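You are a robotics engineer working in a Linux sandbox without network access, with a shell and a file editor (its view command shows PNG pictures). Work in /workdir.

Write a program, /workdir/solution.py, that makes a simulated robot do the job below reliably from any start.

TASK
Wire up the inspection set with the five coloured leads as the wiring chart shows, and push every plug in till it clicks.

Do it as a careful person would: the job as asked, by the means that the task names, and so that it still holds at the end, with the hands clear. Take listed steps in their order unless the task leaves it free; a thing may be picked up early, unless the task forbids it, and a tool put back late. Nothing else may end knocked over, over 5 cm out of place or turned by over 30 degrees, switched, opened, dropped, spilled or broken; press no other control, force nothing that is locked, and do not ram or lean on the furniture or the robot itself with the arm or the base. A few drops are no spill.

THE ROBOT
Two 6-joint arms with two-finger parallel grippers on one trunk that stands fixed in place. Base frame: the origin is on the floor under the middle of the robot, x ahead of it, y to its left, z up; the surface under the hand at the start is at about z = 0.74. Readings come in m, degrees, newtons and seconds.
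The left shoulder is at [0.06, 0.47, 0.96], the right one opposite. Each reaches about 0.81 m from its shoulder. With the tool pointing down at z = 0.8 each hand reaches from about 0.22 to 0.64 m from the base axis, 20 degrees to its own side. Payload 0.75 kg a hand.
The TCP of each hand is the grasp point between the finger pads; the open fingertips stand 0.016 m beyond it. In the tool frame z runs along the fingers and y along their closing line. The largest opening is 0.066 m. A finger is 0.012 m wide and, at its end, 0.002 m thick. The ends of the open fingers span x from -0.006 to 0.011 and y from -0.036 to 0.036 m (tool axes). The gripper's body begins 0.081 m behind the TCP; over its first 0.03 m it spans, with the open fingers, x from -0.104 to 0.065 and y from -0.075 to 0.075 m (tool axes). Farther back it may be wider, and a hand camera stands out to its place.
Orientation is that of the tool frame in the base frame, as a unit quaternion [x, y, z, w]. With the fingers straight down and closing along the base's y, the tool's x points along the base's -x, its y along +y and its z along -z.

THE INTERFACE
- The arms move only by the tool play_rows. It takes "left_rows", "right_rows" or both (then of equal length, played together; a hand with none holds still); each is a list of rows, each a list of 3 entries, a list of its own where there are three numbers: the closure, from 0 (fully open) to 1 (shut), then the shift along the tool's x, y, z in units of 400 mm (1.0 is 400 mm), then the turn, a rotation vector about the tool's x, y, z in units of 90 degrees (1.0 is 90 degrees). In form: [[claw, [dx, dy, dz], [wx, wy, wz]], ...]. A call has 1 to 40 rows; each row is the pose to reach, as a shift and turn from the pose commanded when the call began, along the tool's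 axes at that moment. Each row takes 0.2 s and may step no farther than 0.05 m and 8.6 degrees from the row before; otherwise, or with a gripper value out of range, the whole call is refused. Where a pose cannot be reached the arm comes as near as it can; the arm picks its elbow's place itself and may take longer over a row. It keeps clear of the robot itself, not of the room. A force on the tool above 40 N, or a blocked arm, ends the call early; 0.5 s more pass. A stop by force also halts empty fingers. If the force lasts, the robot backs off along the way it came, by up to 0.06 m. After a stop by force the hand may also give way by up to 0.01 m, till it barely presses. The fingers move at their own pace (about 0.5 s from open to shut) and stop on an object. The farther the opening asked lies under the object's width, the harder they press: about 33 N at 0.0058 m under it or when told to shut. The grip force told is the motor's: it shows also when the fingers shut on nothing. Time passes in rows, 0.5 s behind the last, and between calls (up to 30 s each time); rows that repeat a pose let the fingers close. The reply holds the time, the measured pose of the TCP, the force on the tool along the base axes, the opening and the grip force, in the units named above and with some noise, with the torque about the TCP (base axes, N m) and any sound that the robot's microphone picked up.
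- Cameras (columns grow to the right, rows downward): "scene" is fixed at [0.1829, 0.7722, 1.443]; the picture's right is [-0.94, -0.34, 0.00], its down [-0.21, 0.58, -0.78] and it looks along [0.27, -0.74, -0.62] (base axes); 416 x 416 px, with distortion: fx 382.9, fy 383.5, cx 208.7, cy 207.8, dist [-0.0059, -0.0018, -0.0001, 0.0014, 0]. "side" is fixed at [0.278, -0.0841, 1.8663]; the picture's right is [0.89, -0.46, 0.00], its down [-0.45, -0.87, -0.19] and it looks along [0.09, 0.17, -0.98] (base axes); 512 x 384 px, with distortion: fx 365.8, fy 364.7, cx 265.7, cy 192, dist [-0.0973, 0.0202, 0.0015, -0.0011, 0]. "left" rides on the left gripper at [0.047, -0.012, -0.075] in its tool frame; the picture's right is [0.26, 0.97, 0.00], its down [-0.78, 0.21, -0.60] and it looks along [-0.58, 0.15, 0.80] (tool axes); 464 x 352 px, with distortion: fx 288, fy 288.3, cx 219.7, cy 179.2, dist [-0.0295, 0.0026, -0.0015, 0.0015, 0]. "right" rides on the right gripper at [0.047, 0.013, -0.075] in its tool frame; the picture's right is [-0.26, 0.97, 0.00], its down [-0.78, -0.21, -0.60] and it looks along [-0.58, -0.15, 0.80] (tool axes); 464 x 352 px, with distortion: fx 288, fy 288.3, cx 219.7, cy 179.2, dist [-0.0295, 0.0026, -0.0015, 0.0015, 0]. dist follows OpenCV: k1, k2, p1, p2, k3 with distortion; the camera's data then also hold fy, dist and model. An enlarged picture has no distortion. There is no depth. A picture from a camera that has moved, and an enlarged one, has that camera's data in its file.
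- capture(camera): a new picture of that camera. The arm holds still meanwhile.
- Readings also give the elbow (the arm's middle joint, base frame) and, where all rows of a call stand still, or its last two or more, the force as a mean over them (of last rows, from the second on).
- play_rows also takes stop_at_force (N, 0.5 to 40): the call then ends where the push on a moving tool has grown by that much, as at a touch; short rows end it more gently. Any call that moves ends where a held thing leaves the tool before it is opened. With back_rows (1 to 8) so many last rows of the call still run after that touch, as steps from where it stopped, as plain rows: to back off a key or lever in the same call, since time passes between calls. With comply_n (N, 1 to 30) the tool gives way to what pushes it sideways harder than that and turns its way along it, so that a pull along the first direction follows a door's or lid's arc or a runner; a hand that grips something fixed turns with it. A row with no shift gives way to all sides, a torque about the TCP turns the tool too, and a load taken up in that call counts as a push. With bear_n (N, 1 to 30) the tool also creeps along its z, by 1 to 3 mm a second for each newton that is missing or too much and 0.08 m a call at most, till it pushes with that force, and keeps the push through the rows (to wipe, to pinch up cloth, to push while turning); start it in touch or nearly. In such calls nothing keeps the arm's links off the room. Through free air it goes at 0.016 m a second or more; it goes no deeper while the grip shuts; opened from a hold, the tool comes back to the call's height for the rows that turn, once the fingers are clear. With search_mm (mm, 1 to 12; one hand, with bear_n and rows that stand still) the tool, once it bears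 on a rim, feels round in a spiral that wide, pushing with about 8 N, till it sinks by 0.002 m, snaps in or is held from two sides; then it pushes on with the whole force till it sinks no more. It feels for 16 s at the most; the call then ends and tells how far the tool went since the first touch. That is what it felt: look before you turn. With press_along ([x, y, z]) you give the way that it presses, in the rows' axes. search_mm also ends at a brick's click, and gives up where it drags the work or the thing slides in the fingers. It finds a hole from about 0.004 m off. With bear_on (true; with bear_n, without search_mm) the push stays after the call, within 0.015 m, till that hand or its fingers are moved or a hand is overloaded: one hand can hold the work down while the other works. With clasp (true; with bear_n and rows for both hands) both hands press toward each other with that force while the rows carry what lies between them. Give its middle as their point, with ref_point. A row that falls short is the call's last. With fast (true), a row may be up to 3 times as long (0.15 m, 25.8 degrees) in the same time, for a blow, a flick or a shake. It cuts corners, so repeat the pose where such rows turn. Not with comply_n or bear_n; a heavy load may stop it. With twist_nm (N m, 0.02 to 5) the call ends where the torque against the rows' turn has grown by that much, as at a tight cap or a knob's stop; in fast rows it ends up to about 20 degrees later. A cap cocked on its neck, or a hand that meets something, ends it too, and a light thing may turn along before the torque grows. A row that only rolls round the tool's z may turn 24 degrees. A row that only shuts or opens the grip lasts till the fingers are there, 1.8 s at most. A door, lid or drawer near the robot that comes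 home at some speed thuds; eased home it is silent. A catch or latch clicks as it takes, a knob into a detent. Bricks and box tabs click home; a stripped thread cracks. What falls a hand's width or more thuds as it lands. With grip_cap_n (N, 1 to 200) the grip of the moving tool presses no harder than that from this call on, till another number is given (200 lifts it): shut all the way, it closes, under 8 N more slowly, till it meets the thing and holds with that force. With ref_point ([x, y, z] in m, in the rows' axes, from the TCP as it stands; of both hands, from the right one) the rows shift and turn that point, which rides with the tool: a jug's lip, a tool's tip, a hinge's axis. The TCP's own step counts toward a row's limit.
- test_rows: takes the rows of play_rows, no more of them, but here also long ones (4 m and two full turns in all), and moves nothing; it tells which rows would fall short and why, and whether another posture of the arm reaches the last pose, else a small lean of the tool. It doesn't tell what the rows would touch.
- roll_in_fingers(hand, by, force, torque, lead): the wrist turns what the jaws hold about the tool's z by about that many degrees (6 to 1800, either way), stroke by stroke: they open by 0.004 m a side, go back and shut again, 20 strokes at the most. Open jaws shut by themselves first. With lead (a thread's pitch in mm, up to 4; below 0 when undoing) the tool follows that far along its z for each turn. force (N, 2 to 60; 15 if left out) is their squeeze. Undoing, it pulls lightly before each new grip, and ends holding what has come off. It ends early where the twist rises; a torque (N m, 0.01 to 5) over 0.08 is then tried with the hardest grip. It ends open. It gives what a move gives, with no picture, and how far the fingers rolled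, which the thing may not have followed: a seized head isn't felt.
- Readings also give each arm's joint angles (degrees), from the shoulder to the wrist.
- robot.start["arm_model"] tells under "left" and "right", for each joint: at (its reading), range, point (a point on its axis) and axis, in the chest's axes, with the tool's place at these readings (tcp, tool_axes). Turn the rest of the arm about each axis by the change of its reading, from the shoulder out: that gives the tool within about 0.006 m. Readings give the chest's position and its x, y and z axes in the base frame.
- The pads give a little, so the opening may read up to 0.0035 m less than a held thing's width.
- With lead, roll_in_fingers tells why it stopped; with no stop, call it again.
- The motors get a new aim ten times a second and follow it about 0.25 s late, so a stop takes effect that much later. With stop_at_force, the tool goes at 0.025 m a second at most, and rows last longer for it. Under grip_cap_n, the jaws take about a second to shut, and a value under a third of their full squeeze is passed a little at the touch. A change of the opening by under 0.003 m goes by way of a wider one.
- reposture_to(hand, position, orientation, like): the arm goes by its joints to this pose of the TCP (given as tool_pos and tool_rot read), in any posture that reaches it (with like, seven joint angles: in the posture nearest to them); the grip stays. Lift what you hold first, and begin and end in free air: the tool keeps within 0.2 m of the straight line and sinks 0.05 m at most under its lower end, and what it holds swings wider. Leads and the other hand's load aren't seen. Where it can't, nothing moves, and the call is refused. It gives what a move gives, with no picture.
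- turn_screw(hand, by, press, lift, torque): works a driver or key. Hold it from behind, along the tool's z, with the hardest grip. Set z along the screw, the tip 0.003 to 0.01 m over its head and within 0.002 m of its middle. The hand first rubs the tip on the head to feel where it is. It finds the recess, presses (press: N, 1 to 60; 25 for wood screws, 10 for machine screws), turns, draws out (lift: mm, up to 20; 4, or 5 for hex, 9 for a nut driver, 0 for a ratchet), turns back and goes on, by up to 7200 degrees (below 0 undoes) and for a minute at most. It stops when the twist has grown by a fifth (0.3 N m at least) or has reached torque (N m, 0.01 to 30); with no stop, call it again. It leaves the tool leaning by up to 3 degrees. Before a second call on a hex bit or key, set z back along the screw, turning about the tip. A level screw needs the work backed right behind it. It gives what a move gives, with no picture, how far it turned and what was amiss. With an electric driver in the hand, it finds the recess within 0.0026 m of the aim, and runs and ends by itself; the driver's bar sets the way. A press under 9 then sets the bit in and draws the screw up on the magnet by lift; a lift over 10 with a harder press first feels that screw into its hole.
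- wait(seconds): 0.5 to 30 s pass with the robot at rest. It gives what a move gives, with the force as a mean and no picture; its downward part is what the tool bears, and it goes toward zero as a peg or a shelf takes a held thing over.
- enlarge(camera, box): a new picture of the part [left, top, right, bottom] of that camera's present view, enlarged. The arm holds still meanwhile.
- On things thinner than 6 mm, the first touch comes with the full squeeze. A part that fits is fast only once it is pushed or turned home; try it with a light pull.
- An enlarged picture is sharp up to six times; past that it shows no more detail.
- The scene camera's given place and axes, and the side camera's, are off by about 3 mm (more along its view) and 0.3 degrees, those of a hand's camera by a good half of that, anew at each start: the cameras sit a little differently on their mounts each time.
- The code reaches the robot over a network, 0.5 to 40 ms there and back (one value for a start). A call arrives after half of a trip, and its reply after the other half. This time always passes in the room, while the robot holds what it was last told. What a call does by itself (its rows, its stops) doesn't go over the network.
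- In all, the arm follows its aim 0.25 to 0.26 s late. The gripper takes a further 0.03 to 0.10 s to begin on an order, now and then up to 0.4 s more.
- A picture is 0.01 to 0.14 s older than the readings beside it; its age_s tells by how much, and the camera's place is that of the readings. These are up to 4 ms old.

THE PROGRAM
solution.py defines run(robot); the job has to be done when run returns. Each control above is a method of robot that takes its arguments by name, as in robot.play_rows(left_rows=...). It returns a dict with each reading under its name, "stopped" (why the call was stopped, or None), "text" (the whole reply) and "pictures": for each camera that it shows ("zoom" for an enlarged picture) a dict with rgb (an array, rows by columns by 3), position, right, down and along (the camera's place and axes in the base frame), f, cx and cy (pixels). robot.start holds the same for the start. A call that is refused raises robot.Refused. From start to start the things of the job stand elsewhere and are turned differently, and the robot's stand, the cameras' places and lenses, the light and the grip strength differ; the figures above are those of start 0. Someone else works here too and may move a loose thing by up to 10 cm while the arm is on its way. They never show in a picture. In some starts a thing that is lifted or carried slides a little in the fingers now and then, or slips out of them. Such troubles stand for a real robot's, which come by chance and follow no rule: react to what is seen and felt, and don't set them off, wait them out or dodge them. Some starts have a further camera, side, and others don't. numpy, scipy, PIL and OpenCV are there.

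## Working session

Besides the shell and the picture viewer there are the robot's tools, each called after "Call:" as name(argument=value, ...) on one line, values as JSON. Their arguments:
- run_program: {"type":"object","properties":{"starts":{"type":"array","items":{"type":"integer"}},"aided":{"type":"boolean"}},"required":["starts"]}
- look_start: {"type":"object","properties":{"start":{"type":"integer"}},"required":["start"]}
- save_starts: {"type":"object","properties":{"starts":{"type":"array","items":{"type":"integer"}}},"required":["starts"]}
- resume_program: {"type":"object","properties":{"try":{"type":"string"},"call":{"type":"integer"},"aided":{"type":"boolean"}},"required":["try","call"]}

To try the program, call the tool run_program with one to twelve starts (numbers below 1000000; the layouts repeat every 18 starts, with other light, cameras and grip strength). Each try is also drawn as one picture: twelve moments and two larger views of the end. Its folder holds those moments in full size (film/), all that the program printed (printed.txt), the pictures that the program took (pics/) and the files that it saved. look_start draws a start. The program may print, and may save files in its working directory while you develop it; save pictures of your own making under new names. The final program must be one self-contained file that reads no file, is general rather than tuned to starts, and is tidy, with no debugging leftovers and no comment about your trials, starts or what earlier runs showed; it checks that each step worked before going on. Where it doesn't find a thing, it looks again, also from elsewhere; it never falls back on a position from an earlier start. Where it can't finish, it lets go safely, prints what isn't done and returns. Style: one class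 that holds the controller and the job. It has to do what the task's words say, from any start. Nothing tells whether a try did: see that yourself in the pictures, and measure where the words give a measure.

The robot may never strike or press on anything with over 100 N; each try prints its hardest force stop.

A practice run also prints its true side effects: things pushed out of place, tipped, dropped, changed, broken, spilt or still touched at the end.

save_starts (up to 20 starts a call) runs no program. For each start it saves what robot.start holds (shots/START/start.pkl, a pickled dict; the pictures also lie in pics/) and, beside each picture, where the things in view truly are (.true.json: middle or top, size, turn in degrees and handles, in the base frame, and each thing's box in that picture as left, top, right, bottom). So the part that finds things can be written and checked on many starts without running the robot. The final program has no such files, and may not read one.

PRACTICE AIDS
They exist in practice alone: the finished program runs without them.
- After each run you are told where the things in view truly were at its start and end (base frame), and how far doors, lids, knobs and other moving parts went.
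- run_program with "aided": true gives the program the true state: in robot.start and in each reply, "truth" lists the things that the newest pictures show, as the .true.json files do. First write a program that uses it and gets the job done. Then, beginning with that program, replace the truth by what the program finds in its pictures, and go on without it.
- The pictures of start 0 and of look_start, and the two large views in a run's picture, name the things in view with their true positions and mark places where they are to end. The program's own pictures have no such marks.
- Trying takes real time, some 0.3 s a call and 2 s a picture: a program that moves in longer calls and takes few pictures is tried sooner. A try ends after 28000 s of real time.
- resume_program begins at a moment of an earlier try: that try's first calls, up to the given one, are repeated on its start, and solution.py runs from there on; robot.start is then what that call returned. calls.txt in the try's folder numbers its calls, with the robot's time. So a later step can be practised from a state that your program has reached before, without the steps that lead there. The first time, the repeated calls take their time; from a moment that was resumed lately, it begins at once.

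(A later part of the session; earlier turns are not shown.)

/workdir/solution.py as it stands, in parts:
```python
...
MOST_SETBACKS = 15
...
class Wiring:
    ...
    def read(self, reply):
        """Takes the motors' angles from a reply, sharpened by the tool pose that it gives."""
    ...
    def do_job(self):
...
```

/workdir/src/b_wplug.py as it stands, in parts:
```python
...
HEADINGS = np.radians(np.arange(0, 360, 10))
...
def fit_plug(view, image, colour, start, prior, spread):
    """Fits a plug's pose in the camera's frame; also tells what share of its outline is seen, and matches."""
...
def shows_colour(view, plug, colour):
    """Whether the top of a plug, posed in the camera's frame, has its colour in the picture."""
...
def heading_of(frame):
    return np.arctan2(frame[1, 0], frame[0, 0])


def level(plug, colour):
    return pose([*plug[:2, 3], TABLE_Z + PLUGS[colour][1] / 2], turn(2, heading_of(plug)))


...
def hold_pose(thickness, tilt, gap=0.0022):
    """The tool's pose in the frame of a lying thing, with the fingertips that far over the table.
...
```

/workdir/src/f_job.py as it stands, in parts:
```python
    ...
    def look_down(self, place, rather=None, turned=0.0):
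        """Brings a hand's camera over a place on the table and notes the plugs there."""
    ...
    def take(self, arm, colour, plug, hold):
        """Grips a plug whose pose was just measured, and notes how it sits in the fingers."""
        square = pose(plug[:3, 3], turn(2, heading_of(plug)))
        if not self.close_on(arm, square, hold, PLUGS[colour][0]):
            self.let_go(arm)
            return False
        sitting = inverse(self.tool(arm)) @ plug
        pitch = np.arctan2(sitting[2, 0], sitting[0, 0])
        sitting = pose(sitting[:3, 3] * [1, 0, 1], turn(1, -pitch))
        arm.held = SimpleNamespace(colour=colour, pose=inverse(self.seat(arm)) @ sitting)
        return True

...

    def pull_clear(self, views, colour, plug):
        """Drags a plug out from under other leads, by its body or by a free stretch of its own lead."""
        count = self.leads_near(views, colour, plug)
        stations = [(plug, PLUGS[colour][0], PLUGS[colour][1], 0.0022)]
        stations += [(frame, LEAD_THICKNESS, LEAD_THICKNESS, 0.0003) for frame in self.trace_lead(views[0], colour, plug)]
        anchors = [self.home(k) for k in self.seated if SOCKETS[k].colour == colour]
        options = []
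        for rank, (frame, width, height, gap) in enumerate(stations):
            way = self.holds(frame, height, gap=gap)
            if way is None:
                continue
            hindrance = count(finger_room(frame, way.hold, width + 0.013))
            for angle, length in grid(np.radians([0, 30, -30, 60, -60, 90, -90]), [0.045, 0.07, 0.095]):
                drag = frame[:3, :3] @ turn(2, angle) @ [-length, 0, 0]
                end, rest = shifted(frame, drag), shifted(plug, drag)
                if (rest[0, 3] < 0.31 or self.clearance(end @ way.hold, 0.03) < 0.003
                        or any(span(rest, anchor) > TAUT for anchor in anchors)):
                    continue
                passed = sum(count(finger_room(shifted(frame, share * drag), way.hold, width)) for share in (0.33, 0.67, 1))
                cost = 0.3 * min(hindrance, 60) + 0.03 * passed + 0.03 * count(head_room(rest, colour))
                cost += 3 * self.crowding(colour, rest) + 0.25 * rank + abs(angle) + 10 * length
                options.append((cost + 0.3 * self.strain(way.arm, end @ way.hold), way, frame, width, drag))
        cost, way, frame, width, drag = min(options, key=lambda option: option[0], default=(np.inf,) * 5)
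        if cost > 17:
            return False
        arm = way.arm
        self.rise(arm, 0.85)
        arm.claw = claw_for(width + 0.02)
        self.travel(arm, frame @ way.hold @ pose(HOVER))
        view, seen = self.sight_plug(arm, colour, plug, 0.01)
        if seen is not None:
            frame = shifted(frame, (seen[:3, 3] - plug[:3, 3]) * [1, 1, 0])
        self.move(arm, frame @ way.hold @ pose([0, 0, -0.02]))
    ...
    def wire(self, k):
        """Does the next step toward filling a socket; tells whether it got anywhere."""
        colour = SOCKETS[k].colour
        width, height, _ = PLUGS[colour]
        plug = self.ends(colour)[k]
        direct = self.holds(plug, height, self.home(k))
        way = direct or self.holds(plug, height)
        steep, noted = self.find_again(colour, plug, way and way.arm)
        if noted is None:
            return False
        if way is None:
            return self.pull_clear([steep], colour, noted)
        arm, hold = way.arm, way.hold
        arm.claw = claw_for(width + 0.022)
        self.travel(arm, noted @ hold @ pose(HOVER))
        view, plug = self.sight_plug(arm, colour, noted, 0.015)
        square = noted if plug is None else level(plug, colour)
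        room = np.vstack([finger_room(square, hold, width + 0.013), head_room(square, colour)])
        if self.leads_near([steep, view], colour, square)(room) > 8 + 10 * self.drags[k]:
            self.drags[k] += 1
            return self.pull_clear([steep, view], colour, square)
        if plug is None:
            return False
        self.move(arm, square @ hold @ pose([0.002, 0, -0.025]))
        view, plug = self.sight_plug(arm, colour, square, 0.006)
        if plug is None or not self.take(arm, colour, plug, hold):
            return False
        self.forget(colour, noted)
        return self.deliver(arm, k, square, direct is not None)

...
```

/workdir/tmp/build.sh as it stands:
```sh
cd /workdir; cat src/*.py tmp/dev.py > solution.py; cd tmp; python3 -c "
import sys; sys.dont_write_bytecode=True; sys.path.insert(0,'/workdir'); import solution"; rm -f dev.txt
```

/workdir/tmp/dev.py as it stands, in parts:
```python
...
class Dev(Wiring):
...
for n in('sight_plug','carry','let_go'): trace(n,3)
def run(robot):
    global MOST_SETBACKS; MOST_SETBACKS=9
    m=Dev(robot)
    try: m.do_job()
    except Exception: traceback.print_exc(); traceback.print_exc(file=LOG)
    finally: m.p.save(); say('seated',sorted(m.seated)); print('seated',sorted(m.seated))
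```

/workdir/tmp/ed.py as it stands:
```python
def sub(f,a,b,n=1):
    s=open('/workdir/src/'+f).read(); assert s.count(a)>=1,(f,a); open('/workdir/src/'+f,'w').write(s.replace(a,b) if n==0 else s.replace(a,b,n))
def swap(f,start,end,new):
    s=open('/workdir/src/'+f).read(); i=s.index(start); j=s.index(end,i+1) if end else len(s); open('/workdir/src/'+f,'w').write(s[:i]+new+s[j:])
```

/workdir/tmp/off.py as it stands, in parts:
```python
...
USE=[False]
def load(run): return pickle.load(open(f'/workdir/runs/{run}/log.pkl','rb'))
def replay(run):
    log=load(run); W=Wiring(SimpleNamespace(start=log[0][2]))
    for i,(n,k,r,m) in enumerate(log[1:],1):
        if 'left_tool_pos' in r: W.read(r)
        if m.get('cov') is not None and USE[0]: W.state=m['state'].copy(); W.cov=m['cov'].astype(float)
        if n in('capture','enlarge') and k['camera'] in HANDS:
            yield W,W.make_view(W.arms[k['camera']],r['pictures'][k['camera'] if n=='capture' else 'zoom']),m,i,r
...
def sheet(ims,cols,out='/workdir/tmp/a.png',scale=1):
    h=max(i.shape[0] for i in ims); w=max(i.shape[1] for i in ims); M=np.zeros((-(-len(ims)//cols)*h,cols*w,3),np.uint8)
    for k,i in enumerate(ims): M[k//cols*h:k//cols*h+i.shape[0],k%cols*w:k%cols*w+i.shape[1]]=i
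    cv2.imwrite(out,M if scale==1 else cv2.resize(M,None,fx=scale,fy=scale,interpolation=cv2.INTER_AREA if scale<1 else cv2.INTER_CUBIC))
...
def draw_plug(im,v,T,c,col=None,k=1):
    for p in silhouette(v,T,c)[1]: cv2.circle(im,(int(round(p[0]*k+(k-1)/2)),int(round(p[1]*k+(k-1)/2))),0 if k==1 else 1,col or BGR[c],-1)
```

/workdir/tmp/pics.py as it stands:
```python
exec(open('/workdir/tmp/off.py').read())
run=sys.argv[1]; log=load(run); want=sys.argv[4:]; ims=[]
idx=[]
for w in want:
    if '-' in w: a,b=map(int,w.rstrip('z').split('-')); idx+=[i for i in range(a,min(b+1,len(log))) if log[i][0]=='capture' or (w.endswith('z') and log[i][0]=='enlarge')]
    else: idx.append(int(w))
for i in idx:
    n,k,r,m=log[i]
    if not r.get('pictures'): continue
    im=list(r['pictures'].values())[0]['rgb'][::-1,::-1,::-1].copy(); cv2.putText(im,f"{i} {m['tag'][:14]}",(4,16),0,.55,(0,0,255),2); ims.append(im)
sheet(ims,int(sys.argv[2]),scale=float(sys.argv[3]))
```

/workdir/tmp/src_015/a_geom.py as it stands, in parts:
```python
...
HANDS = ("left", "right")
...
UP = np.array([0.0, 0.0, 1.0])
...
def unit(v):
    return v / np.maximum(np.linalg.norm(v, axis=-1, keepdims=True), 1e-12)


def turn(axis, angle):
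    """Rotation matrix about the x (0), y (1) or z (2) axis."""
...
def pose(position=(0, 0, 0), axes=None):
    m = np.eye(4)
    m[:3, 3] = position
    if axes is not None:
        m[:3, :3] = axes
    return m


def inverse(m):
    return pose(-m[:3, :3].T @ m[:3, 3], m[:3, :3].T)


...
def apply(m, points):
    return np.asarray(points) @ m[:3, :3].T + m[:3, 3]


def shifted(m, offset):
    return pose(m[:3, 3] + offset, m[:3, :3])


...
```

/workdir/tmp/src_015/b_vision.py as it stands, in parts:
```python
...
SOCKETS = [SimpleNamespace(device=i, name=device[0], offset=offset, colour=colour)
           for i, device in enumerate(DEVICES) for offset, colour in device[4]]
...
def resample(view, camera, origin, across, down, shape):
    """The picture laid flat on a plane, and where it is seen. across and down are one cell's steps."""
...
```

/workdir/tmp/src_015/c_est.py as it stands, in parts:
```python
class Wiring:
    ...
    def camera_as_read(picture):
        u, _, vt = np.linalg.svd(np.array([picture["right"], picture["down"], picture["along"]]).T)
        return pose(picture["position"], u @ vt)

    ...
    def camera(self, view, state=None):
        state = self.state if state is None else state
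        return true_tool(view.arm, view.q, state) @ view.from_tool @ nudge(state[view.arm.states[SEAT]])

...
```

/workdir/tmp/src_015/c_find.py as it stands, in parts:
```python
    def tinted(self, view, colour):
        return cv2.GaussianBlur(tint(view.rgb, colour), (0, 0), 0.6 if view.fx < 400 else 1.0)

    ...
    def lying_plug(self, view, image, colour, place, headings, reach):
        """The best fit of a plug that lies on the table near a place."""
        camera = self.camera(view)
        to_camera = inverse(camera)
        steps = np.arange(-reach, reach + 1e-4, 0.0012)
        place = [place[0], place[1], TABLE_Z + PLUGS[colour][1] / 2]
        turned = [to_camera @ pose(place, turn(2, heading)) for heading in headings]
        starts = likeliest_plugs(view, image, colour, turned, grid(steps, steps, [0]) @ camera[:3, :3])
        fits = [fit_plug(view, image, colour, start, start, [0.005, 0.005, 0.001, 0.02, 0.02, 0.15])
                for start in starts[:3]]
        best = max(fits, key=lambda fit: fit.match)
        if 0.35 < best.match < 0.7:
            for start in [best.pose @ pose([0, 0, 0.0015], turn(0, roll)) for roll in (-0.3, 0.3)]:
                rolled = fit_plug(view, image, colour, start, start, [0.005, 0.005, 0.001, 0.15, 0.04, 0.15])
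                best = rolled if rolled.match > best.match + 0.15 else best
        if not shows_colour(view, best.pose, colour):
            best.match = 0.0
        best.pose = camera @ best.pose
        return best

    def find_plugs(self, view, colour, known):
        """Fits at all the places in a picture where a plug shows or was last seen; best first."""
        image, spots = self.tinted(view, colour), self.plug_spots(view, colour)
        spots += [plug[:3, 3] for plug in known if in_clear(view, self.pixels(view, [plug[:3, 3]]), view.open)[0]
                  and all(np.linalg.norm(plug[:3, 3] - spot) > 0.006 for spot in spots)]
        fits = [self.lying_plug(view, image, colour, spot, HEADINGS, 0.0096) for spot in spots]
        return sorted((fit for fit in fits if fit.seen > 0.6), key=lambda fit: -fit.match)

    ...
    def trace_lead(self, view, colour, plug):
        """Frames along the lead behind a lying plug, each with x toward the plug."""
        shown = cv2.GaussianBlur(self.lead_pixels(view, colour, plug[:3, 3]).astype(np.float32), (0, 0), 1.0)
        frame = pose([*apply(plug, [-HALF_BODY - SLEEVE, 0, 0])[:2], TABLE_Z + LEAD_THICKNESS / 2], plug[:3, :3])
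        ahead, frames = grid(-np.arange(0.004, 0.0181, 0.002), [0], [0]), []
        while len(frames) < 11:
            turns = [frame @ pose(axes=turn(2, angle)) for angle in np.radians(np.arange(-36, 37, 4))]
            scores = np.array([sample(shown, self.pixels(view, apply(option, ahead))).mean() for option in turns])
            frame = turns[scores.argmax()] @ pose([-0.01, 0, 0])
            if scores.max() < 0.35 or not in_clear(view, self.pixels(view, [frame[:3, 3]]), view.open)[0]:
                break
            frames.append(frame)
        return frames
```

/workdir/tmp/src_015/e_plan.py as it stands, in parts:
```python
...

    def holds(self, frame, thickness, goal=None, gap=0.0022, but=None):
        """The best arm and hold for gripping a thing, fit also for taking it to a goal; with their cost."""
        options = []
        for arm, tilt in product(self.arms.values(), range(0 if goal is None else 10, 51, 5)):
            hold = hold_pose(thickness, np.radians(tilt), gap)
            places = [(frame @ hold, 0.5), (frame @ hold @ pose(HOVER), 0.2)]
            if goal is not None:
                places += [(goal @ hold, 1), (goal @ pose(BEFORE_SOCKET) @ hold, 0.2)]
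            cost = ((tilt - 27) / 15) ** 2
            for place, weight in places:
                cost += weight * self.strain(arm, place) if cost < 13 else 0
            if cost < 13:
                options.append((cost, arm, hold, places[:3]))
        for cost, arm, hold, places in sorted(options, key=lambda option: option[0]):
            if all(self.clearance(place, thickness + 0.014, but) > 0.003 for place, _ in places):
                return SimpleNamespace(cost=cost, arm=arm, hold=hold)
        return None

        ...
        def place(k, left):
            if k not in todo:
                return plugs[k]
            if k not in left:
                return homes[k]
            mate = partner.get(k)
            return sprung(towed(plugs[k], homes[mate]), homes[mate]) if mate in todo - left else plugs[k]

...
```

```bash
cd /workdir; for s in 12 16; do echo == $s; python3 tmp/sum.py 016_start$s; done; for s in 13 15 17; do echo == $s; python3 tmp/sum.py 016_start$s | grep -vE '^[0-9]+ k. see. @\S+ snap[0-9]+ gap\S+ =>T'; done
```

```text
== 12
42 k2 seeL @l(430,166,27) snap12 gap0.5 =>T
79 k1 seeL @l(491,391,24) snap12 gap-0.8 =>T
122 k0 seeL @l(466,449,28) snap13 gap-0.7 =>T
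155 k3 seeL @l(506,90,-5) snap19 gap-0.0 =>T
190 k4 seeL =>F
199 k5 seeR @r(462,-111,-9) rest(375,-60,-26) =>T
225 k5 seeR @r(389,-60,19) rest(415,-80,-52) =>T
247 k5 seeL @l(427,-81,-31) snap19 gap-1.0 =>T
286 k9 seeR @r(525,-308,39) snap12 gap-1.2 =>T
322 k6 seeR @r(476,-262,21) snap14 gap-0.2 =>T
356 k8 seeR @r(426,-149,-51) cov214 dragT =>T
386 k7 seeR @r(400,-25,-55) snap16 gap-1.4 =>T
426 k8 seeR @r(340,-112,-82) snap15 gap-1.7 =>T
461 k4 seeL @l(510,143,18) cov1011 dragF =>F
474 k4 seeL @l(510,144,18) cov1038 dragF =>F
484 k4 seeL @l(510,144,18) cov994 dragF =>F
494 k4 seeL @l(509,143,18) cov1012 dragF =>F
504 k4 seeL @l(509,143,18) cov984 dragF =>F
514 k4 seeL @l(509,143,18) cov988 dragF =>F
524 k4 seeL @l(509,143,18) cov980 dragF =>F
534 k4 seeL @l(510,143,18) cov1006 dragF =>F
  gap-0.9 gap-0.8 gap0.4 gap-0.3 gap-1.0 gap-0.7 gap-2.0 gap-2.1 gap-0.7 inspect->F seated [0, 1, 2, 3, 5, 6, 7, 8, 9]
== 16
44 k9 seeR @r(504,-271,11) snap14 gap-1.4 =>T
81 k5 seeL @l(477,10,-8) snap12 gap-0.7 =>T
123 k8 seeR @r(491,-72,-25) snap13 gap-0.6 =>T
158 k6 seeR @r(493,-208,23) dragT =>T
178 k6 seeR @r(520,-272,19) snap14 gap-0.7 =>T
212 k7 seeL =>F
220 k0 seeL @l(472,394,-28) snap13 gap-0.2 =>T
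257 k1 seeL @l(442,337,-28) snap12 gap0.6 =>T
292 k7 seeL @l(482,81,6) rest(340,20,26) =>T
322 k7 seeR @r(346,29,62) snap11 gap-0.5 =>T
365 k3 seeL @l(399,122,2) snap13 gap0.0 =>T
403 k2 seeL @l(453,241,34) snap15 gap-0.3 =>T
439 k4 seeL dragF =>F
445 k4 seeL seeL NOSIGHT STOP457pull_clear FAR457 dragT =>T
465 k4 FAR466 seeL dragF =>F
471 k4 seeL dragF =>F
475 k4 seeL dragF =>F
479 k4 seeL dragF =>F
483 k4 seeL dragF =>F
487 k4 seeL dragF =>F
491 k4 seeL dragF =>F
  gap-0.2 gap0.2 gap-0.2 gap0.1 gap-0.6 gap-0.1 gap-0.8 gap-0.6 gap-1.4 inspect->F seated [0, 1, 2, 3, 5, 6, 7, 8, 9]
== 13
313 k5 seeR @r(399,-86,-3) cov317 dragT =>T
337 k5 seeR @r(366,-100,-3) rest(376,-20,-26) =>T
431 k8 seeR @r(398,-147,-56) cov34 dragT =>T
458 k8 seeR =>F
  gap-1.0 gap-0.7 gap-0.5 gap-0.3 gap-0.9 gap-1.9 gap-0.6 gap-0.8 gap-1.0 gap-0.6 seated [0, 1, 2, 3, 4, 5, 6, 7, 8, 9]
== 15
78 k5 seeR @r(471,-94,-6) rest(401,-40,-26) =>T
105 k5 seeR @r(414,-39,13) rest(442,-40,-26) =>T
290 k7 seeR @r(422,9,-18) cov43 dragT =>T
314 k7 seeL @l(402,49,-11) rest(342,0,26) =>T
465 k2 seeL @l(424,184,-13) m0.38 snap14 gap0.8 =>T
502 k3 seeL @l(414,120,-47) m0.45 snap15 gap-0.6 =>T
  gap-1.7 gap-1.3 gap1.0 gap-0.2 gap-1.4 gap-1.5 gap-1.7 gap-1.0 gap-1.0 gap-0.4 seated [0, 1, 2, 3, 4, 5, 6, 7, 8, 9]
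== 17
308 k5 seeR @r(506,-288,-15) dragT =>T
325 k5 seeR @r(499,-260,17) dragT =>T
  gap0.2 gap-1.1 gap0.7 gap0.5 gap-0.3 gap-1.7 gap-0.5 gap-1.6 gap-1.7 gap-1.1 seated [0, 1, 2, 3, 4, 5, 6, 7, 8, 9]
```

```bash
cd /workdir && python3 tmp/pics.py 016_start12 3 1 461-473 && cp tmp/a.png tmp/b.png;  python3 tmp/pics.py 016_start16 3 1 212-219 292-296 439-470;  grep -v ' mv ' runs/016_start16/dev.txt | awk '/^wire 439/,/^wire 475/' | cut -c1-160
```

```text
wire 439 4
   note_plugs 441-442 l -> n y(466,57,129)
 pull_clear 443-442 [n] yellow (466,57,129) -> False 
=wire 439-442 -> False 
   note_plugs 444-444 l -> n y(467,56,129)
wire 445 4
   note_plugs 446-447 l -> n 
   note_plugs 449-449 l -> n y(465,54,118)
   sight_plug 453-453 r yellow (465,54,118) 0.0100 -> [n None] 
  close_on 455-456 r (475,-45,78) (-2,0,180) 0.0045 -> True 0.0013
!STOP 457 pull_clear stopped in row 3 (right hand): the force on the tool changed by as much as was asked; the commanded pose now l [-1.4, -2.0, -0.1]
!far 457 r pull_clear err [ 67.5 -17.4  -1.9] F [-1.4, -2.0, -0.1] q [ 41.  50.  73.  22.  39. -54.]
   let_go 458-461 r -> None 
 pull_clear 450-461 [n] yellow (465,54,118) -> True 
=wire 445-461 -> True 
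   note_plugs 464-464 r -> n y(456,44,153)
wire 465 4
!far 466 l wire err [ -0.8   1.  -17.4] F [-5.5, 6.8, -1.5] q [50. 48. 40.  0. 94. 49.]
   note_plugs 467-467 l -> n y(453,42,147)
 pull_clear 468-467 [n] yellow (453,42,147) -> False 
=wire 465-467 -> False 
   note_plugs 470-470 l -> n y(453,42,147)
wire 471 4
   note_plugs 472-472 l -> n y(453,42,147)
 pull_clear 473-472 [n] yellow (453,42,147) -> False 
=wire 471-472 -> False 
   note_plugs 474-474 l -> n y(453,42,147)
wire 475 4
```

View /workdir/tmp/b.png

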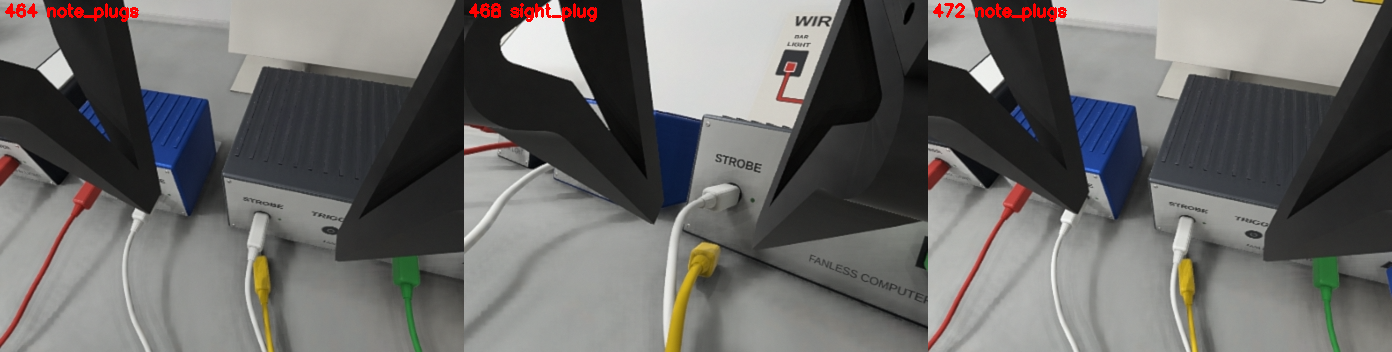

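View /workdir/tmp/a.png

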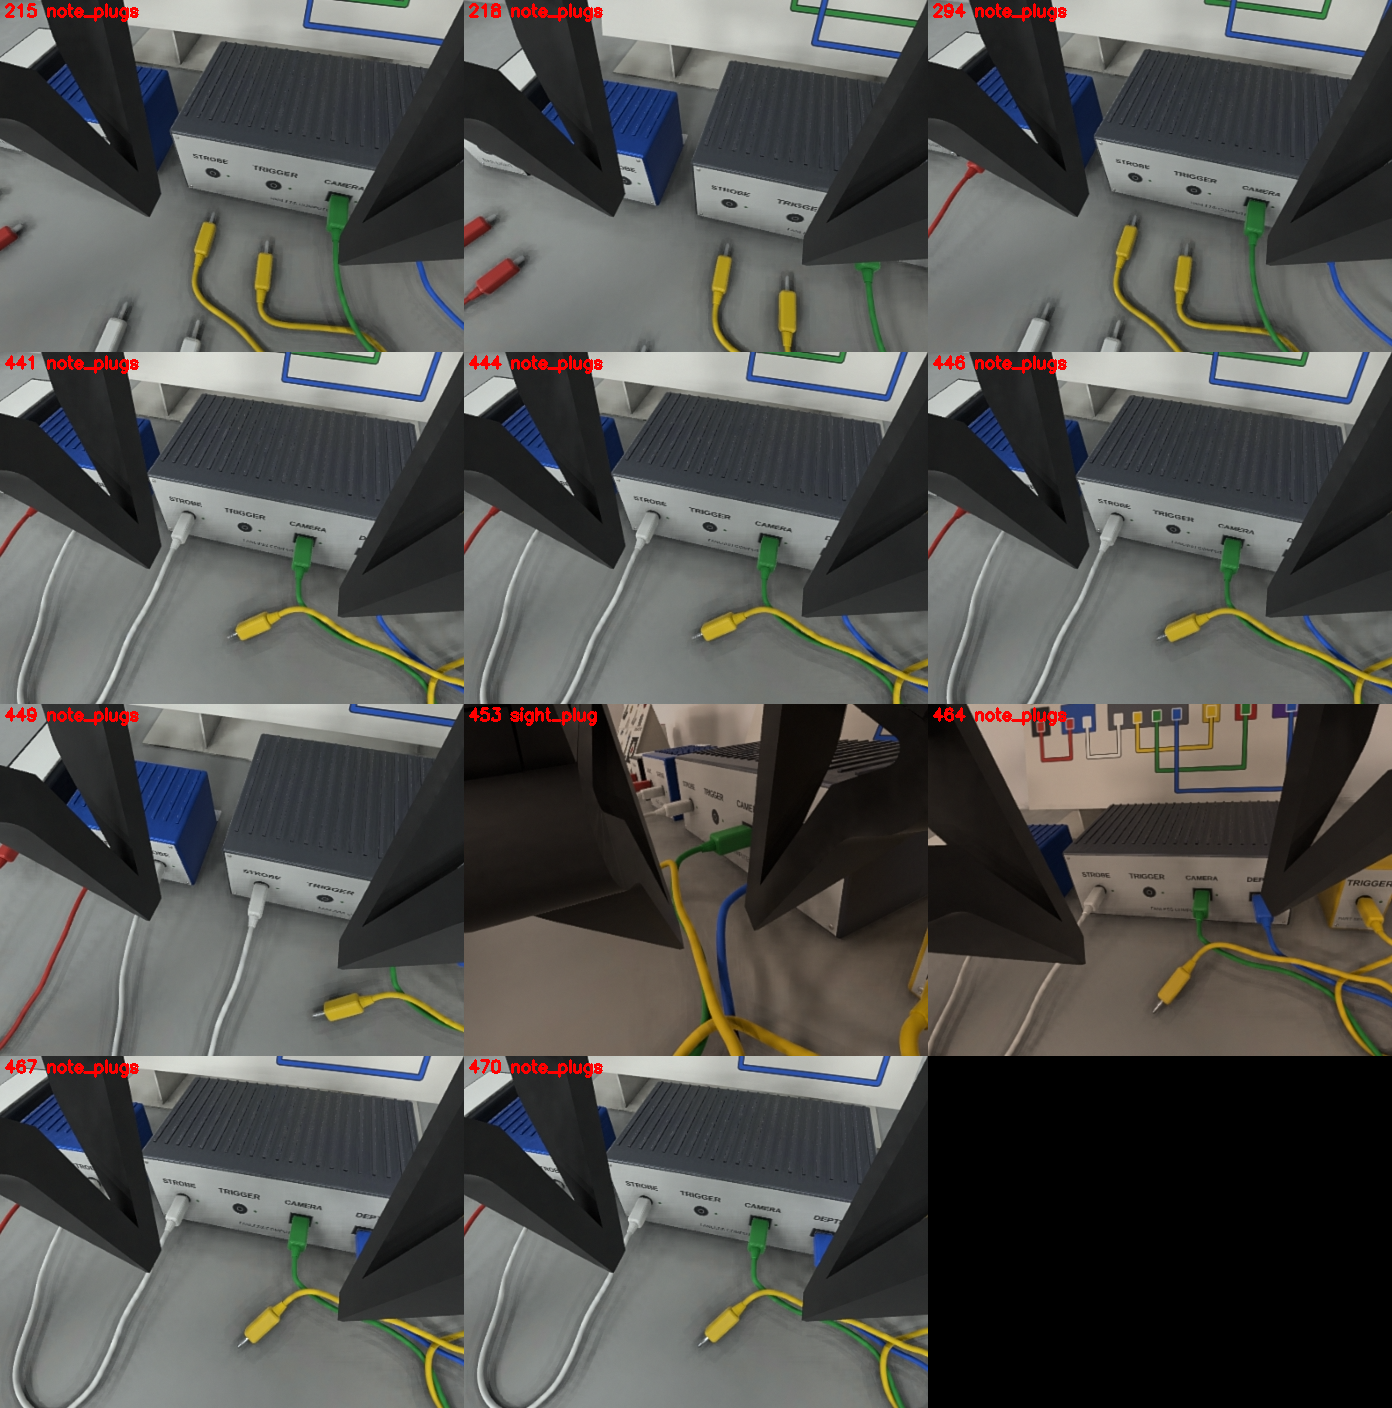

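```bash
cd /workdir/tmp && cat > t34.py <<'E'
from off import *
USE[0]=True
ims=[]
for run in sys.argv[1:]:
    M=None
    for W,v,m,i,r in replay(run):
        if m['tag']=='wire' or m['tag']=='sight_plug': break
        if v.fx>400 or i<8: continue
        cam=W.camera(v); cell=0.001
        flat,seen=resample(v,cam,np.array([0.56,0.52,0.744]),np.array([0,-cell,0]),np.array([-cell,0,0]),(380,1000))
        rr,cc=np.mgrid[:380,:1000]; P=np.stack([0.56-rr*cell,0.52-cc*cell,0*rr+0.744],-1)-cam[:3,3]
        d=np.linalg.norm(P,axis=2); q=np.where(seen,-P[...,2]/d**2,0)
        if M is None: M=np.zeros_like(flat); Q=np.zeros(q.shape)
        M[q>Q]=flat[q>Q]; Q=np.maximum(Q,q)
    M=M[...,::-1].copy(); cv2.putText(M,run,(4,16),0,.55,(0,0,255),2); ims.append(M)
sheet(ims,1)
E
python3 t34.py 016_start12 016_start16 016_start13 014_start3
```

```text
(no output)
```

View /workdir/tmp/a.png

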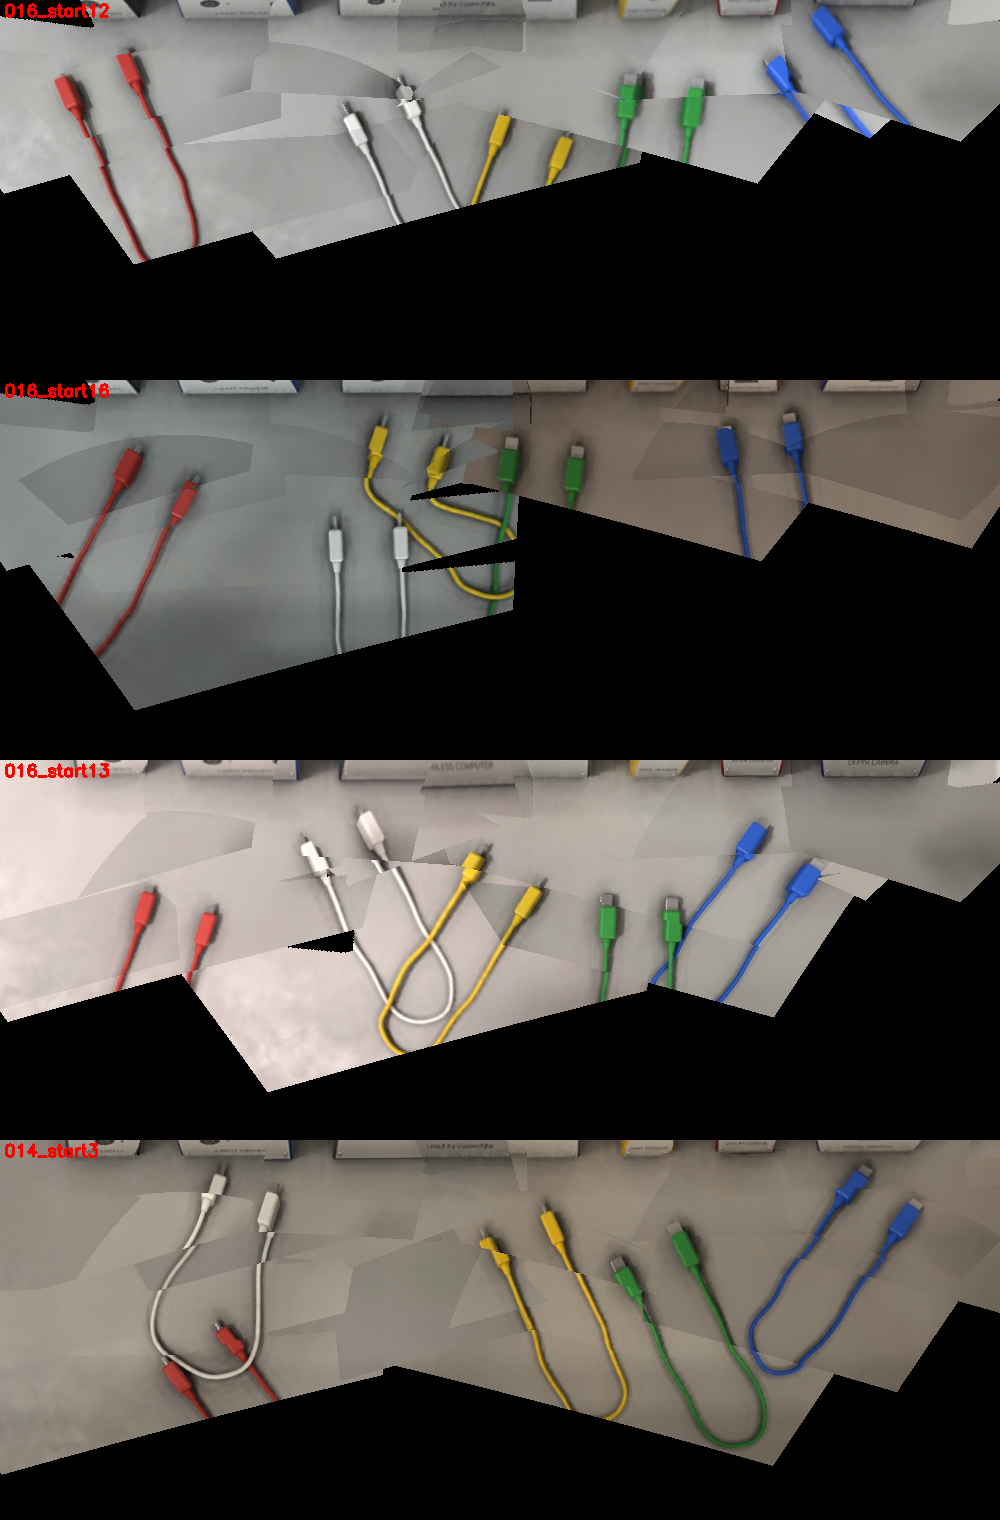

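```bash
cd /workdir/tmp && cat > t35.py <<'E'
from off import *
ims=[]
for s in range(18):
    st=pickle.load(open(f'/workdir/shots/{s}/start.pkl','rb'))
    M=np.zeros((190,500,3),np.uint8); Q=np.zeros((190,500))
    for name,p in st['pictures'].items():
        v=SimpleNamespace(rgb=np.ascontiguousarray(p['rgb']),fx=p['f'],fy=p.get('fy',p['f']),cx=p['cx'],cy=p['cy'],dist=p.get('dist',np.zeros(5)))
        v.clear=np.ones(v.rgb.shape[:2],np.uint8); cam=Wiring.camera_as_read(p); cell=0.002
        if name in HANDS: continue
        flat,seen=resample(v,cam,np.array([0.56,0.52,0.744]),np.array([0,-cell,0]),np.array([-cell,0,0]),(190,500))
        q=seen*(flat.max(2)>70)*(2 if name=='side' else 1)+0.1*seen
        M[q>Q]=flat[q>Q]; Q=np.maximum(Q,q)
    M=M[...,::-1].copy(); cv2.putText(M,f"{s} {'side' in st['pictures']}",(4,16),0,.55,(0,0,255),2); ims.append(M)
sheet(ims,3)
E
python3 t35.py
```

```text
(no output)
```

View /workdir/tmp/a.png

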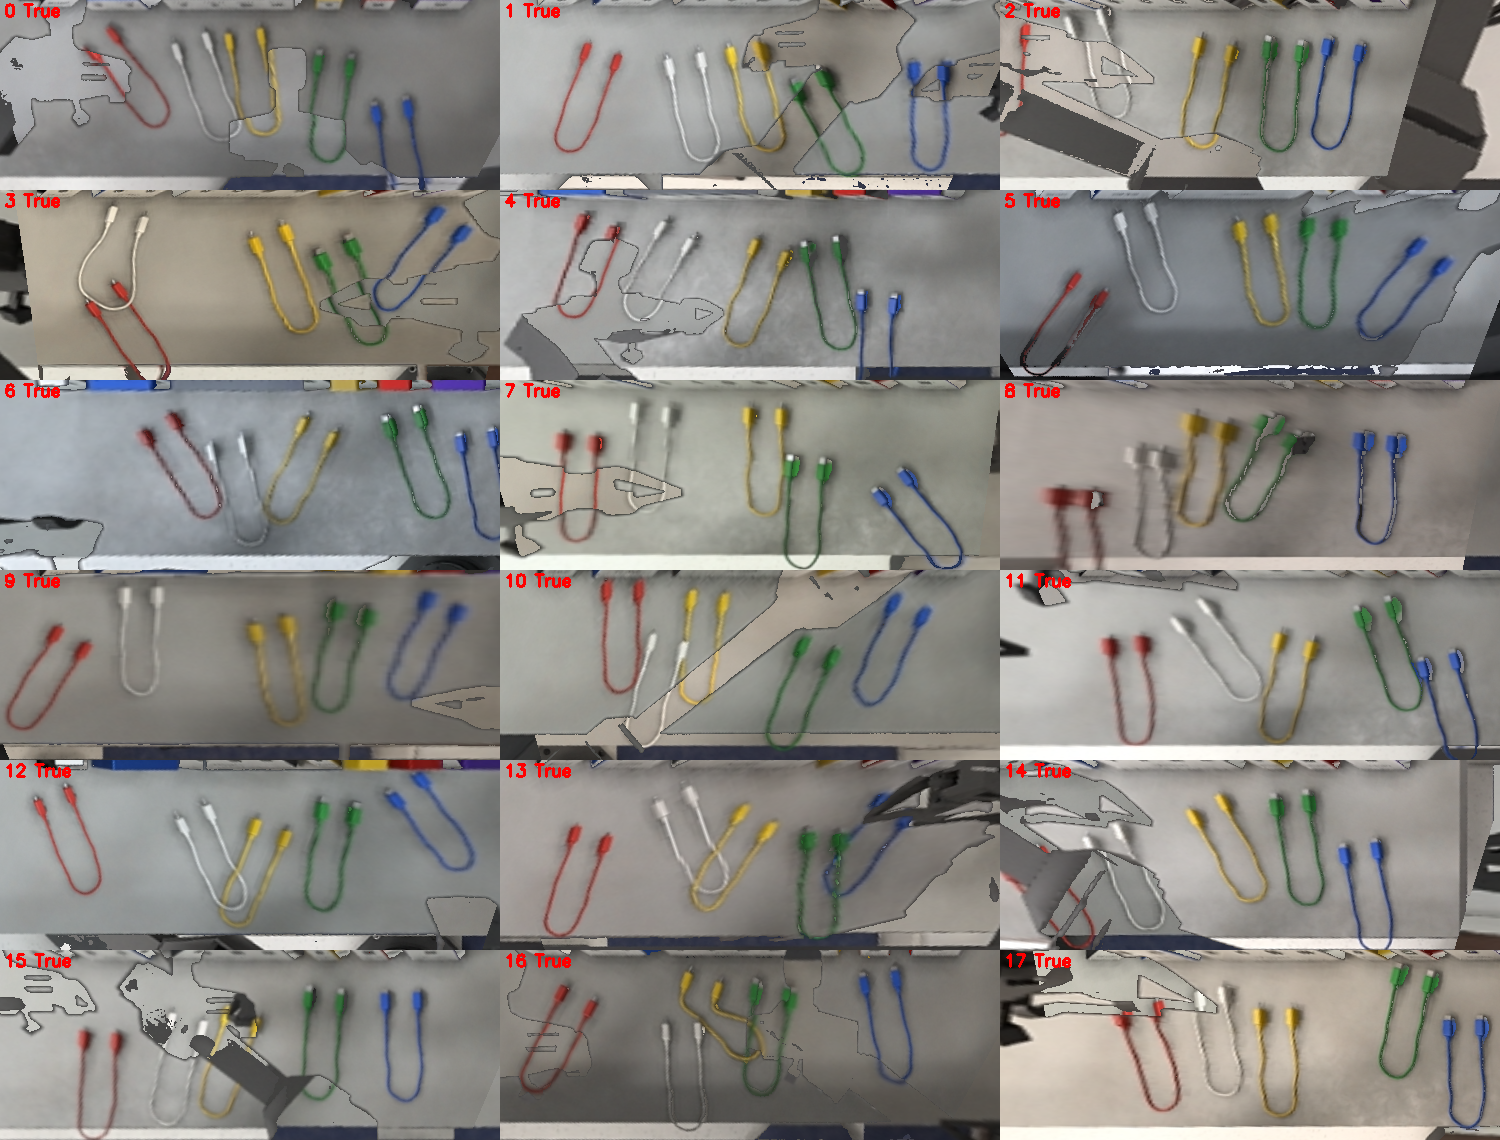

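```bash
cd /workdir/tmp && python3 - <<'E'
from ed import *
swap('e_plan.py','''    def holds(self''','''            places = [(frame @ hold, 0.5)''','''    def holds(self, frame, thickness, goal=None, gap=0.0022, but=None):
        """The best arm and hold for gripping a thing, fit also for taking it to a goal; with their cost.

        Without a goal, the hand may also grip it from the front.
        """
        grips = [(0, tilt, ((tilt - 27) / 15) ** 2) for tilt in range(0 if goal is None else 10, 51, 5)]
        grips += [(np.pi, tilt, 6 + tilt / 10) for tilt in range(0, 31, 10) if goal is None]
        options = []
        for arm, (about, tilt, cost) in product(self.arms.values(), grips):
            hold = pose(axes=turn(2, about)) @ hold_pose(thickness, np.radians(tilt), gap)
''')
sub('e_plan.py','''            cost = ((tilt - 27) / 15) ** 2
''','')
sub('f_job.py','''        square = pose(plug[:3, 3], turn(2, heading_of(plug)))
''','''        square = pose(np.maximum(plug[:3, 3], level(plug, colour)[:3, 3] - 0.001 * UP), turn(2, heading_of(plug)))
''')
sub('f_job.py','''        pitch = np.arctan2(sitting[2, 0], sitting[0, 0])
        sitting = pose(sitting[:3, 3] * [1, 0, 1], turn(1, -pitch))
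''','''        along, across = unit(sitting[:3, 0] * [1, 0, 1]), [0, np.sign(sitting[1, 1]), 0]
        sitting = pose(sitting[:3, 3] * [1, 0, 1], np.c_[along, across, np.cross(along, across)])
''')
sub('f_job.py','''    def pull_clear(self, views, colour, plug):
        """Drags a plug out from under other leads, by its body or by a free stretch of its own lead."""
''','''    def pull_clear(self, k, views, plug):
        """Drags a plug out from under other leads, by its body or by a free stretch of its own lead."""
        colour = SOCKETS[k].colour
        self.drags[k] += 1
        if self.drags[k] > 1:
            views = [self.look_down(apply(plug, [-0.07, 0, 0]), self.working) or views[0]] + views
''')
sub('f_job.py','''cost = 0.3 * min(hindrance, 60) + 0.03 * passed''','''cost = 0.3 * min(hindrance, 60) + 0.01 * hindrance + 0.03 * passed''')
sub('f_job.py','''        if cost > 17:
''','''        if cost > 10 + 7 * self.drags[k]:
''')
sub('f_job.py','return self.pull_clear([steep], colour, noted)','return self.pull_clear(k, [steep], noted)')
sub('f_job.py','''            self.drags[k] += 1
            return self.pull_clear([steep, view], colour, square)''','''            return self.pull_clear(k, [steep, view], square)''')
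sub('c_find.py','while len(frames) < 11:','while len(frames) < 15:')
swap('c_find.py','''        if 0.35 < best.match < 0.7:''','''        if not shows_colour(view, best.pose, colour):''','''        if 0.25 < best.match < 0.7:
            flat = best.pose
            rolled = [(flat @ pose([0, 0, 0.0015], turn(0, roll)), 0.001, 0.04) for roll in (-0.3, 0.3)]
            propped = [(shifted(flat, -flat[:3, 3] * rise / (camera[2, 3] - place[2])) @ pose(axes=turn(1, pitch)), 0.003, 0.15)
                       for rise, pitch in ((0.005, 0), (0.008, 0.3))]
            for start, heave, pitch in rolled + propped:
                other = fit_plug(view, image, colour, start, start, [0.005, 0.005, heave, 0.15, pitch, 0.15])
                best = other if other.match > best.match + 0.15 else best
''')
E
sh build.sh; cat > t36.py <<'E'
from off import *
USE[0]=True
ims=[]
for W,v,m,i,r in replay('016_start16'):
    if i in (441,442,446,447,449,464,467,453):
        W.seated=m['seated']
        fits=W.find_plugs(v,'yellow',[]) if v.fx<400 else [W.lying_plug(v,W.tinted(v,'yellow'),'yellow',[0.466,0.056],HEADINGS,0.006)]
        im=v.rgb[...,::-1].copy()
        for f in fits[:1]:
            draw_plug(im,v,inverse(W.camera(v))@f.pose,'yellow'); print(i,round(f.match,2),f.pose[:3,3]*1000,np.degrees(heading_of(f.pose)).round(),np.degrees(np.arcsin(f.pose[2,:2])))
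            w=W.holds(level(f.pose,'yellow'),0.013); print('   ',w and (w.arm.hand,w.cost,w.hold[:3,2]))
        ims.append(im[::-1,::-1])
    if i>470: break
print([t for t in r['truth'] if 'yellow plug' in t['name']][:2] if r.get('truth') else '')
sheet(ims,4,scale=0.8)
E
python3 t36.py | cut -c1-400
```

```text
441 0.83 [467.39  55.98 747.24] 129.0 [0.35 1.14]
    ('left', np.float64(7.001212138062336), array([-0.17,  0.  , -0.98]))
442 0.79 [465.81  56.7  751.  ] 126.0 [-11.22   5.96]
    ('left', np.float64(6.9807289186790324), array([-0.,  0., -1.]))
446 0.81 [466.72  56.2  747.49] 129.0 [0.41 1.82]
    ('left', np.float64(7.000526296908435), array([-0.17,  0.  , -0.98]))
447 0.78 [465.82  56.45 751.34] 125.0 [-12.16   7.32]
    ('left', np.float64(6.9934596289111), array([-0.,  0., -1.]))
449 0.91 [464.93  53.92 749.28] 118.0 [ -0.41 -37.26]
    ('left', np.float64(7.003568953723255), array([-0.17,  0.  , -0.98]))
453 0.57 [469.65 -21.88 746.77] 82.0 [ 0.35 -0.43]
    None
464 0.92 [456.47  43.82 747.94] 153.0 [ -4.26 -23.39]
    ('left', np.float64(7.011183053524637), array([-0.17,  0.  , -0.98]))
467 0.93 [453.25  42.3  747.52] 147.0 [-0.45 -0.15]
    ('left', np.float64(7.0037274626370305), array([-0.17,  0.  , -0.98]))
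[{'name': 'yellow plug', 'centre': [0.445, 0.041, 0.755], 'size': [0.013, 0.013, 0.056], 'yaw': -116.0, 'tilt': 60, 'foot_top_z': [0.733, 0.776]}, {'name': 'yellow plug', 'centre': [0.53, -0.135, 0.78], 'size': [0.013, 0.013, 0.056], 'yaw': -91.0, 'tilt': 90, 'foot_top_z': [0.773, 0.787]}]
```

```bash
cd /workdir/tmp && sed -n '436,444p' ../runs/016_start16/calls.txt | cut -c1-150; sed -n '458,463p' ../runs/016_start12/calls.txt | cut -c1-150; grep -v ' mv ' ../runs/016_start16/dev.txt | grep -E ' 43[0-9]' | cut -c1-100; python3 - <<'E'
from ed import *
sub('c_find.py','for rise, pitch in ((0.005, 0), (0.008, 0.3))]','for rise, pitch in ((0.005, 0), (0.006, 0.25), (0.01, 0.5))]')
s=open('dev.py').read()
s=s.replace('''def run(robot):
    global MOST_SETBACKS; MOST_SETBACKS=9
    m=Dev(robot)
    try: m.do_job()
''','''RESUME=None
def resumed(robot):
    name,n=RESUME; log=pickle.load(open(f'/workdir/runs/{name}/log.pkl','rb'))
    class R:
        start=log[0][2]; Refused=robot.Refused
        def __getattr__(s,k): return getattr(robot,k)
    m=Dev(R()); e=[x[3] for x in log[1:n+1] if x[3].get('cov') is not None and 'seated' in x[3]][-1]
    m.state=e['state'].copy(); m.cov=e['cov'].astype(float); m.cov=(m.cov+m.cov.T)/2+1e-10*np.eye(len(m.cov)); m.seated=set(e['seated'])
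    m.loose={c:list(v) for c,v in e['loose'].items()}
    m.read(robot.wait(seconds=0.5)); m.study_row=lambda:True
    return m
def run(robot):
    global MOST_SETBACKS; MOST_SETBACKS=9
    m=resumed(robot) if RESUME else Dev(robot)
    try: m.do_job()
''')
open('dev.py','w').write(s)
open('build.sh','w').write('''cd /workdir; cat src/*.py tmp/dev.py > solution.py; [ -n "$1" ] && echo "RESUME=('$1',$2)" >> solution.py; cd tmp; python3 -c "
import sys; sys.dont_write_bytecode=True; sys.path.insert(0,'/workdir'); import solution"; rm -f dev.txt
''')
E
sh build.sh 016_start16 438; tail -2 ../solution.py
```

```text
436 819.7 s play_rows
437 819.8 s capture
438 820.1 s enlarge
439 822.4 s play_rows
440 825.9 s play_rows
441 825.9 s capture
442 828.0 s enlarge
443 833.2 s play_rows
444 833.2 s capture
458 888.7 s play_rows
459 888.7 s capture
460 889.2 s enlarge
461 891.9 s play_rows
462 895.6 s play_rows
463 899.6 s play_rows
  heard 433 snap [-15.2, 2.8, 2.6]
   let_go 434-436 l -> None 
 gap_at 437-438 l 2 -> [-0.0003 (533,252,0)] 
wire 439 4
=wire 439-442 -> False 
    finally: m.p.save(); say('seated',sorted(m.seated)); print('seated',sorted(m.seated))
RESUME=('016_start16',438)
```

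Call:
resume_program(try="016_start16", call=438, aided=true)

```text
start 16: the program ran to its end; ended at 1105 s after 152 calls; force stops 0; side effects: none; picture: runs/017_start16/film.png
truly, at the start (base frame, m): red lead middle [0.349, 0.419, 0.743]; red plug middle [0.467, 0.392, 0.747], turned -118.0 degrees; red plug middle [0.437, 0.336, 0.747], turned -118.0 degrees; white lead middle [0.275, 0.147, 0.743]; white plug middle [0.393, 0.184, 0.746], turned -88.0 degrees; white plug middle [0.395, 0.12, 0.746], turned -88.0 degrees; yellow lead middle [0.398, 0.067, 0.744]; yellow plug middle [0.495, 0.143, 0.746], turned -108.0 degrees; yellow plug middle [0.475, 0.082, 0.746], turned -108.0 degrees; green lead middle [0.349, -0.008, 0.744]; green plug middle [0.47, 0.008, 0.748], turned -98.0 degrees; green plug middle [0.462, -0.056, 0.747], turned -98.0 degrees; blue lead middle [0.376, -0.264, 0.743]; blue plug middle [0.484, -0.21, 0.746], turned -79.0 degrees; blue plug middle [0.497, -0.273, 0.746], turned -79.0 degrees
truly, at the end (base frame, m): red lead middle [0.415, 0.362, 0.762]; red plug middle [0.529, 0.415, 0.78], turned -90.0 degrees; red plug middle [0.528, 0.31, 0.781], turned -89.0 degrees; white lead middle [0.414, 0.195, 0.761]; white plug middle [0.529, 0.25, 0.78], turned -89.0 degrees; white plug middle [0.531, 0.145, 0.78], turned -90.0 degrees; yellow lead middle [0.456, -0.047, 0.768]; yellow plug middle [0.53, 0.084, 0.78], turned 56.0 degrees; yellow plug middle [0.531, -0.135, 0.78], turned -91.0 degrees; green lead middle [0.45, -0.109, 0.758]; green plug middle [0.53, 0.025, 0.78], turned -90.0 degrees; green plug middle [0.529, -0.23, 0.779], turned -91.0 degrees; blue lead middle [0.452, -0.198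, 0.763]; blue plug middle [0.527, -0.038, 0.779], turned -81.0 degrees; blue plug middle [0.528, -0.35, 0.78], turned -91.0 degrees; screw-in filter middle [0.34, 0.71, 0.746], turned -90.0 degrees
All five leads are plugged in.
seated [0, 1, 2, 3, 4, 5, 6, 7, 8, 9]
```

```bash
cd /workdir && python3 tmp/sum.py 017_start16; grep -E 'watch|close_on|sight' runs/017_start16/dev.txt | grep -v ' mv ' | cut -c1-130; python3 tmp/pics.py 017_start16 5 0.6 5-100z; sh tmp/build.sh 016_start12 460
```

```text
6 k4 seeL @l(465,56,120) cov11 GRIP 0.0169 dragT =>T
25 k4 seeL @l(460,53,130) cov2 GRIP 0.0161 =>F
40 k4 seeL @l(460,52,130) m0.20 rest(460,80,0) =>T
61 k4 seeL @l(460,75,41) snap12 gap0.5 =>T
  gap-1.0 gap-0.9 gap2.1 gap-0.3 gap0.5 gap-1.2 gap-0.3 gap-1.5 gap-0.7 gap-1.2 seated [0, 1, 2, 3, 4, 5, 6, 7, 8, 9]
   sight_plug 11-11 l yellow (466,57,128) 0.0150 -> [n (465,56,120)] 
   sight_plug 15-15 l yellow (465,56,120) 0.0100 -> [n (464,56,120)] 
  close_on 17-18 l (464,56,120) (2,-0,-0) 0.0130 -> False 0.0169
   sight_plug 29-29 l yellow (462,53,136) 0.0150 -> [n (460,53,130)] 
   sight_plug 31-31 l yellow (460,53,130) 0.0060 -> [n (460,53,129)] 
  close_on 32-33 l (460,53,129) (2,-0,-0) 0.0130 -> False 0.0161
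   sight_plug 44-44 l yellow (461,53,136) 0.0150 -> [n (460,52,130)] 
   sight_plug 46-46 l yellow (460,52,130) 0.0060 -> [n (458,53,130)] 
  close_on 47-48 l (458,53,130) (2,-0,-0) 0.0130 -> True 0.0121
   watch 50-51 l -> True m0.20 grip [-1.1 -0.  11.7] tilt 166.2 w0.0121
   sight_plug 65-65 l yellow (460,74,41) 0.0150 -> [n (460,75,41)] 
   sight_plug 67-67 l yellow (460,75,41) 0.0060 -> [n (460,74,41)] 
  close_on 68-69 l (460,74,41) (-2,0,180) 0.0130 -> True 0.0119
   watch 71-72 l -> True m0.78 grip [4.3 0.5 9.6] tilt 25.3 w0.0119
   watch 74-75 l -> True m0.80 grip [4.4 0.4 9.9] tilt 25.0 w0.0119
   watch 77-78 l -> True m0.82 grip [ 4.2  0.3 10. ] tilt 24.9 w0.0119
   watch 80-81 l -> True m0.80 grip [ 4.2  0.1 10. ] tilt 25.0 w0.0118
```

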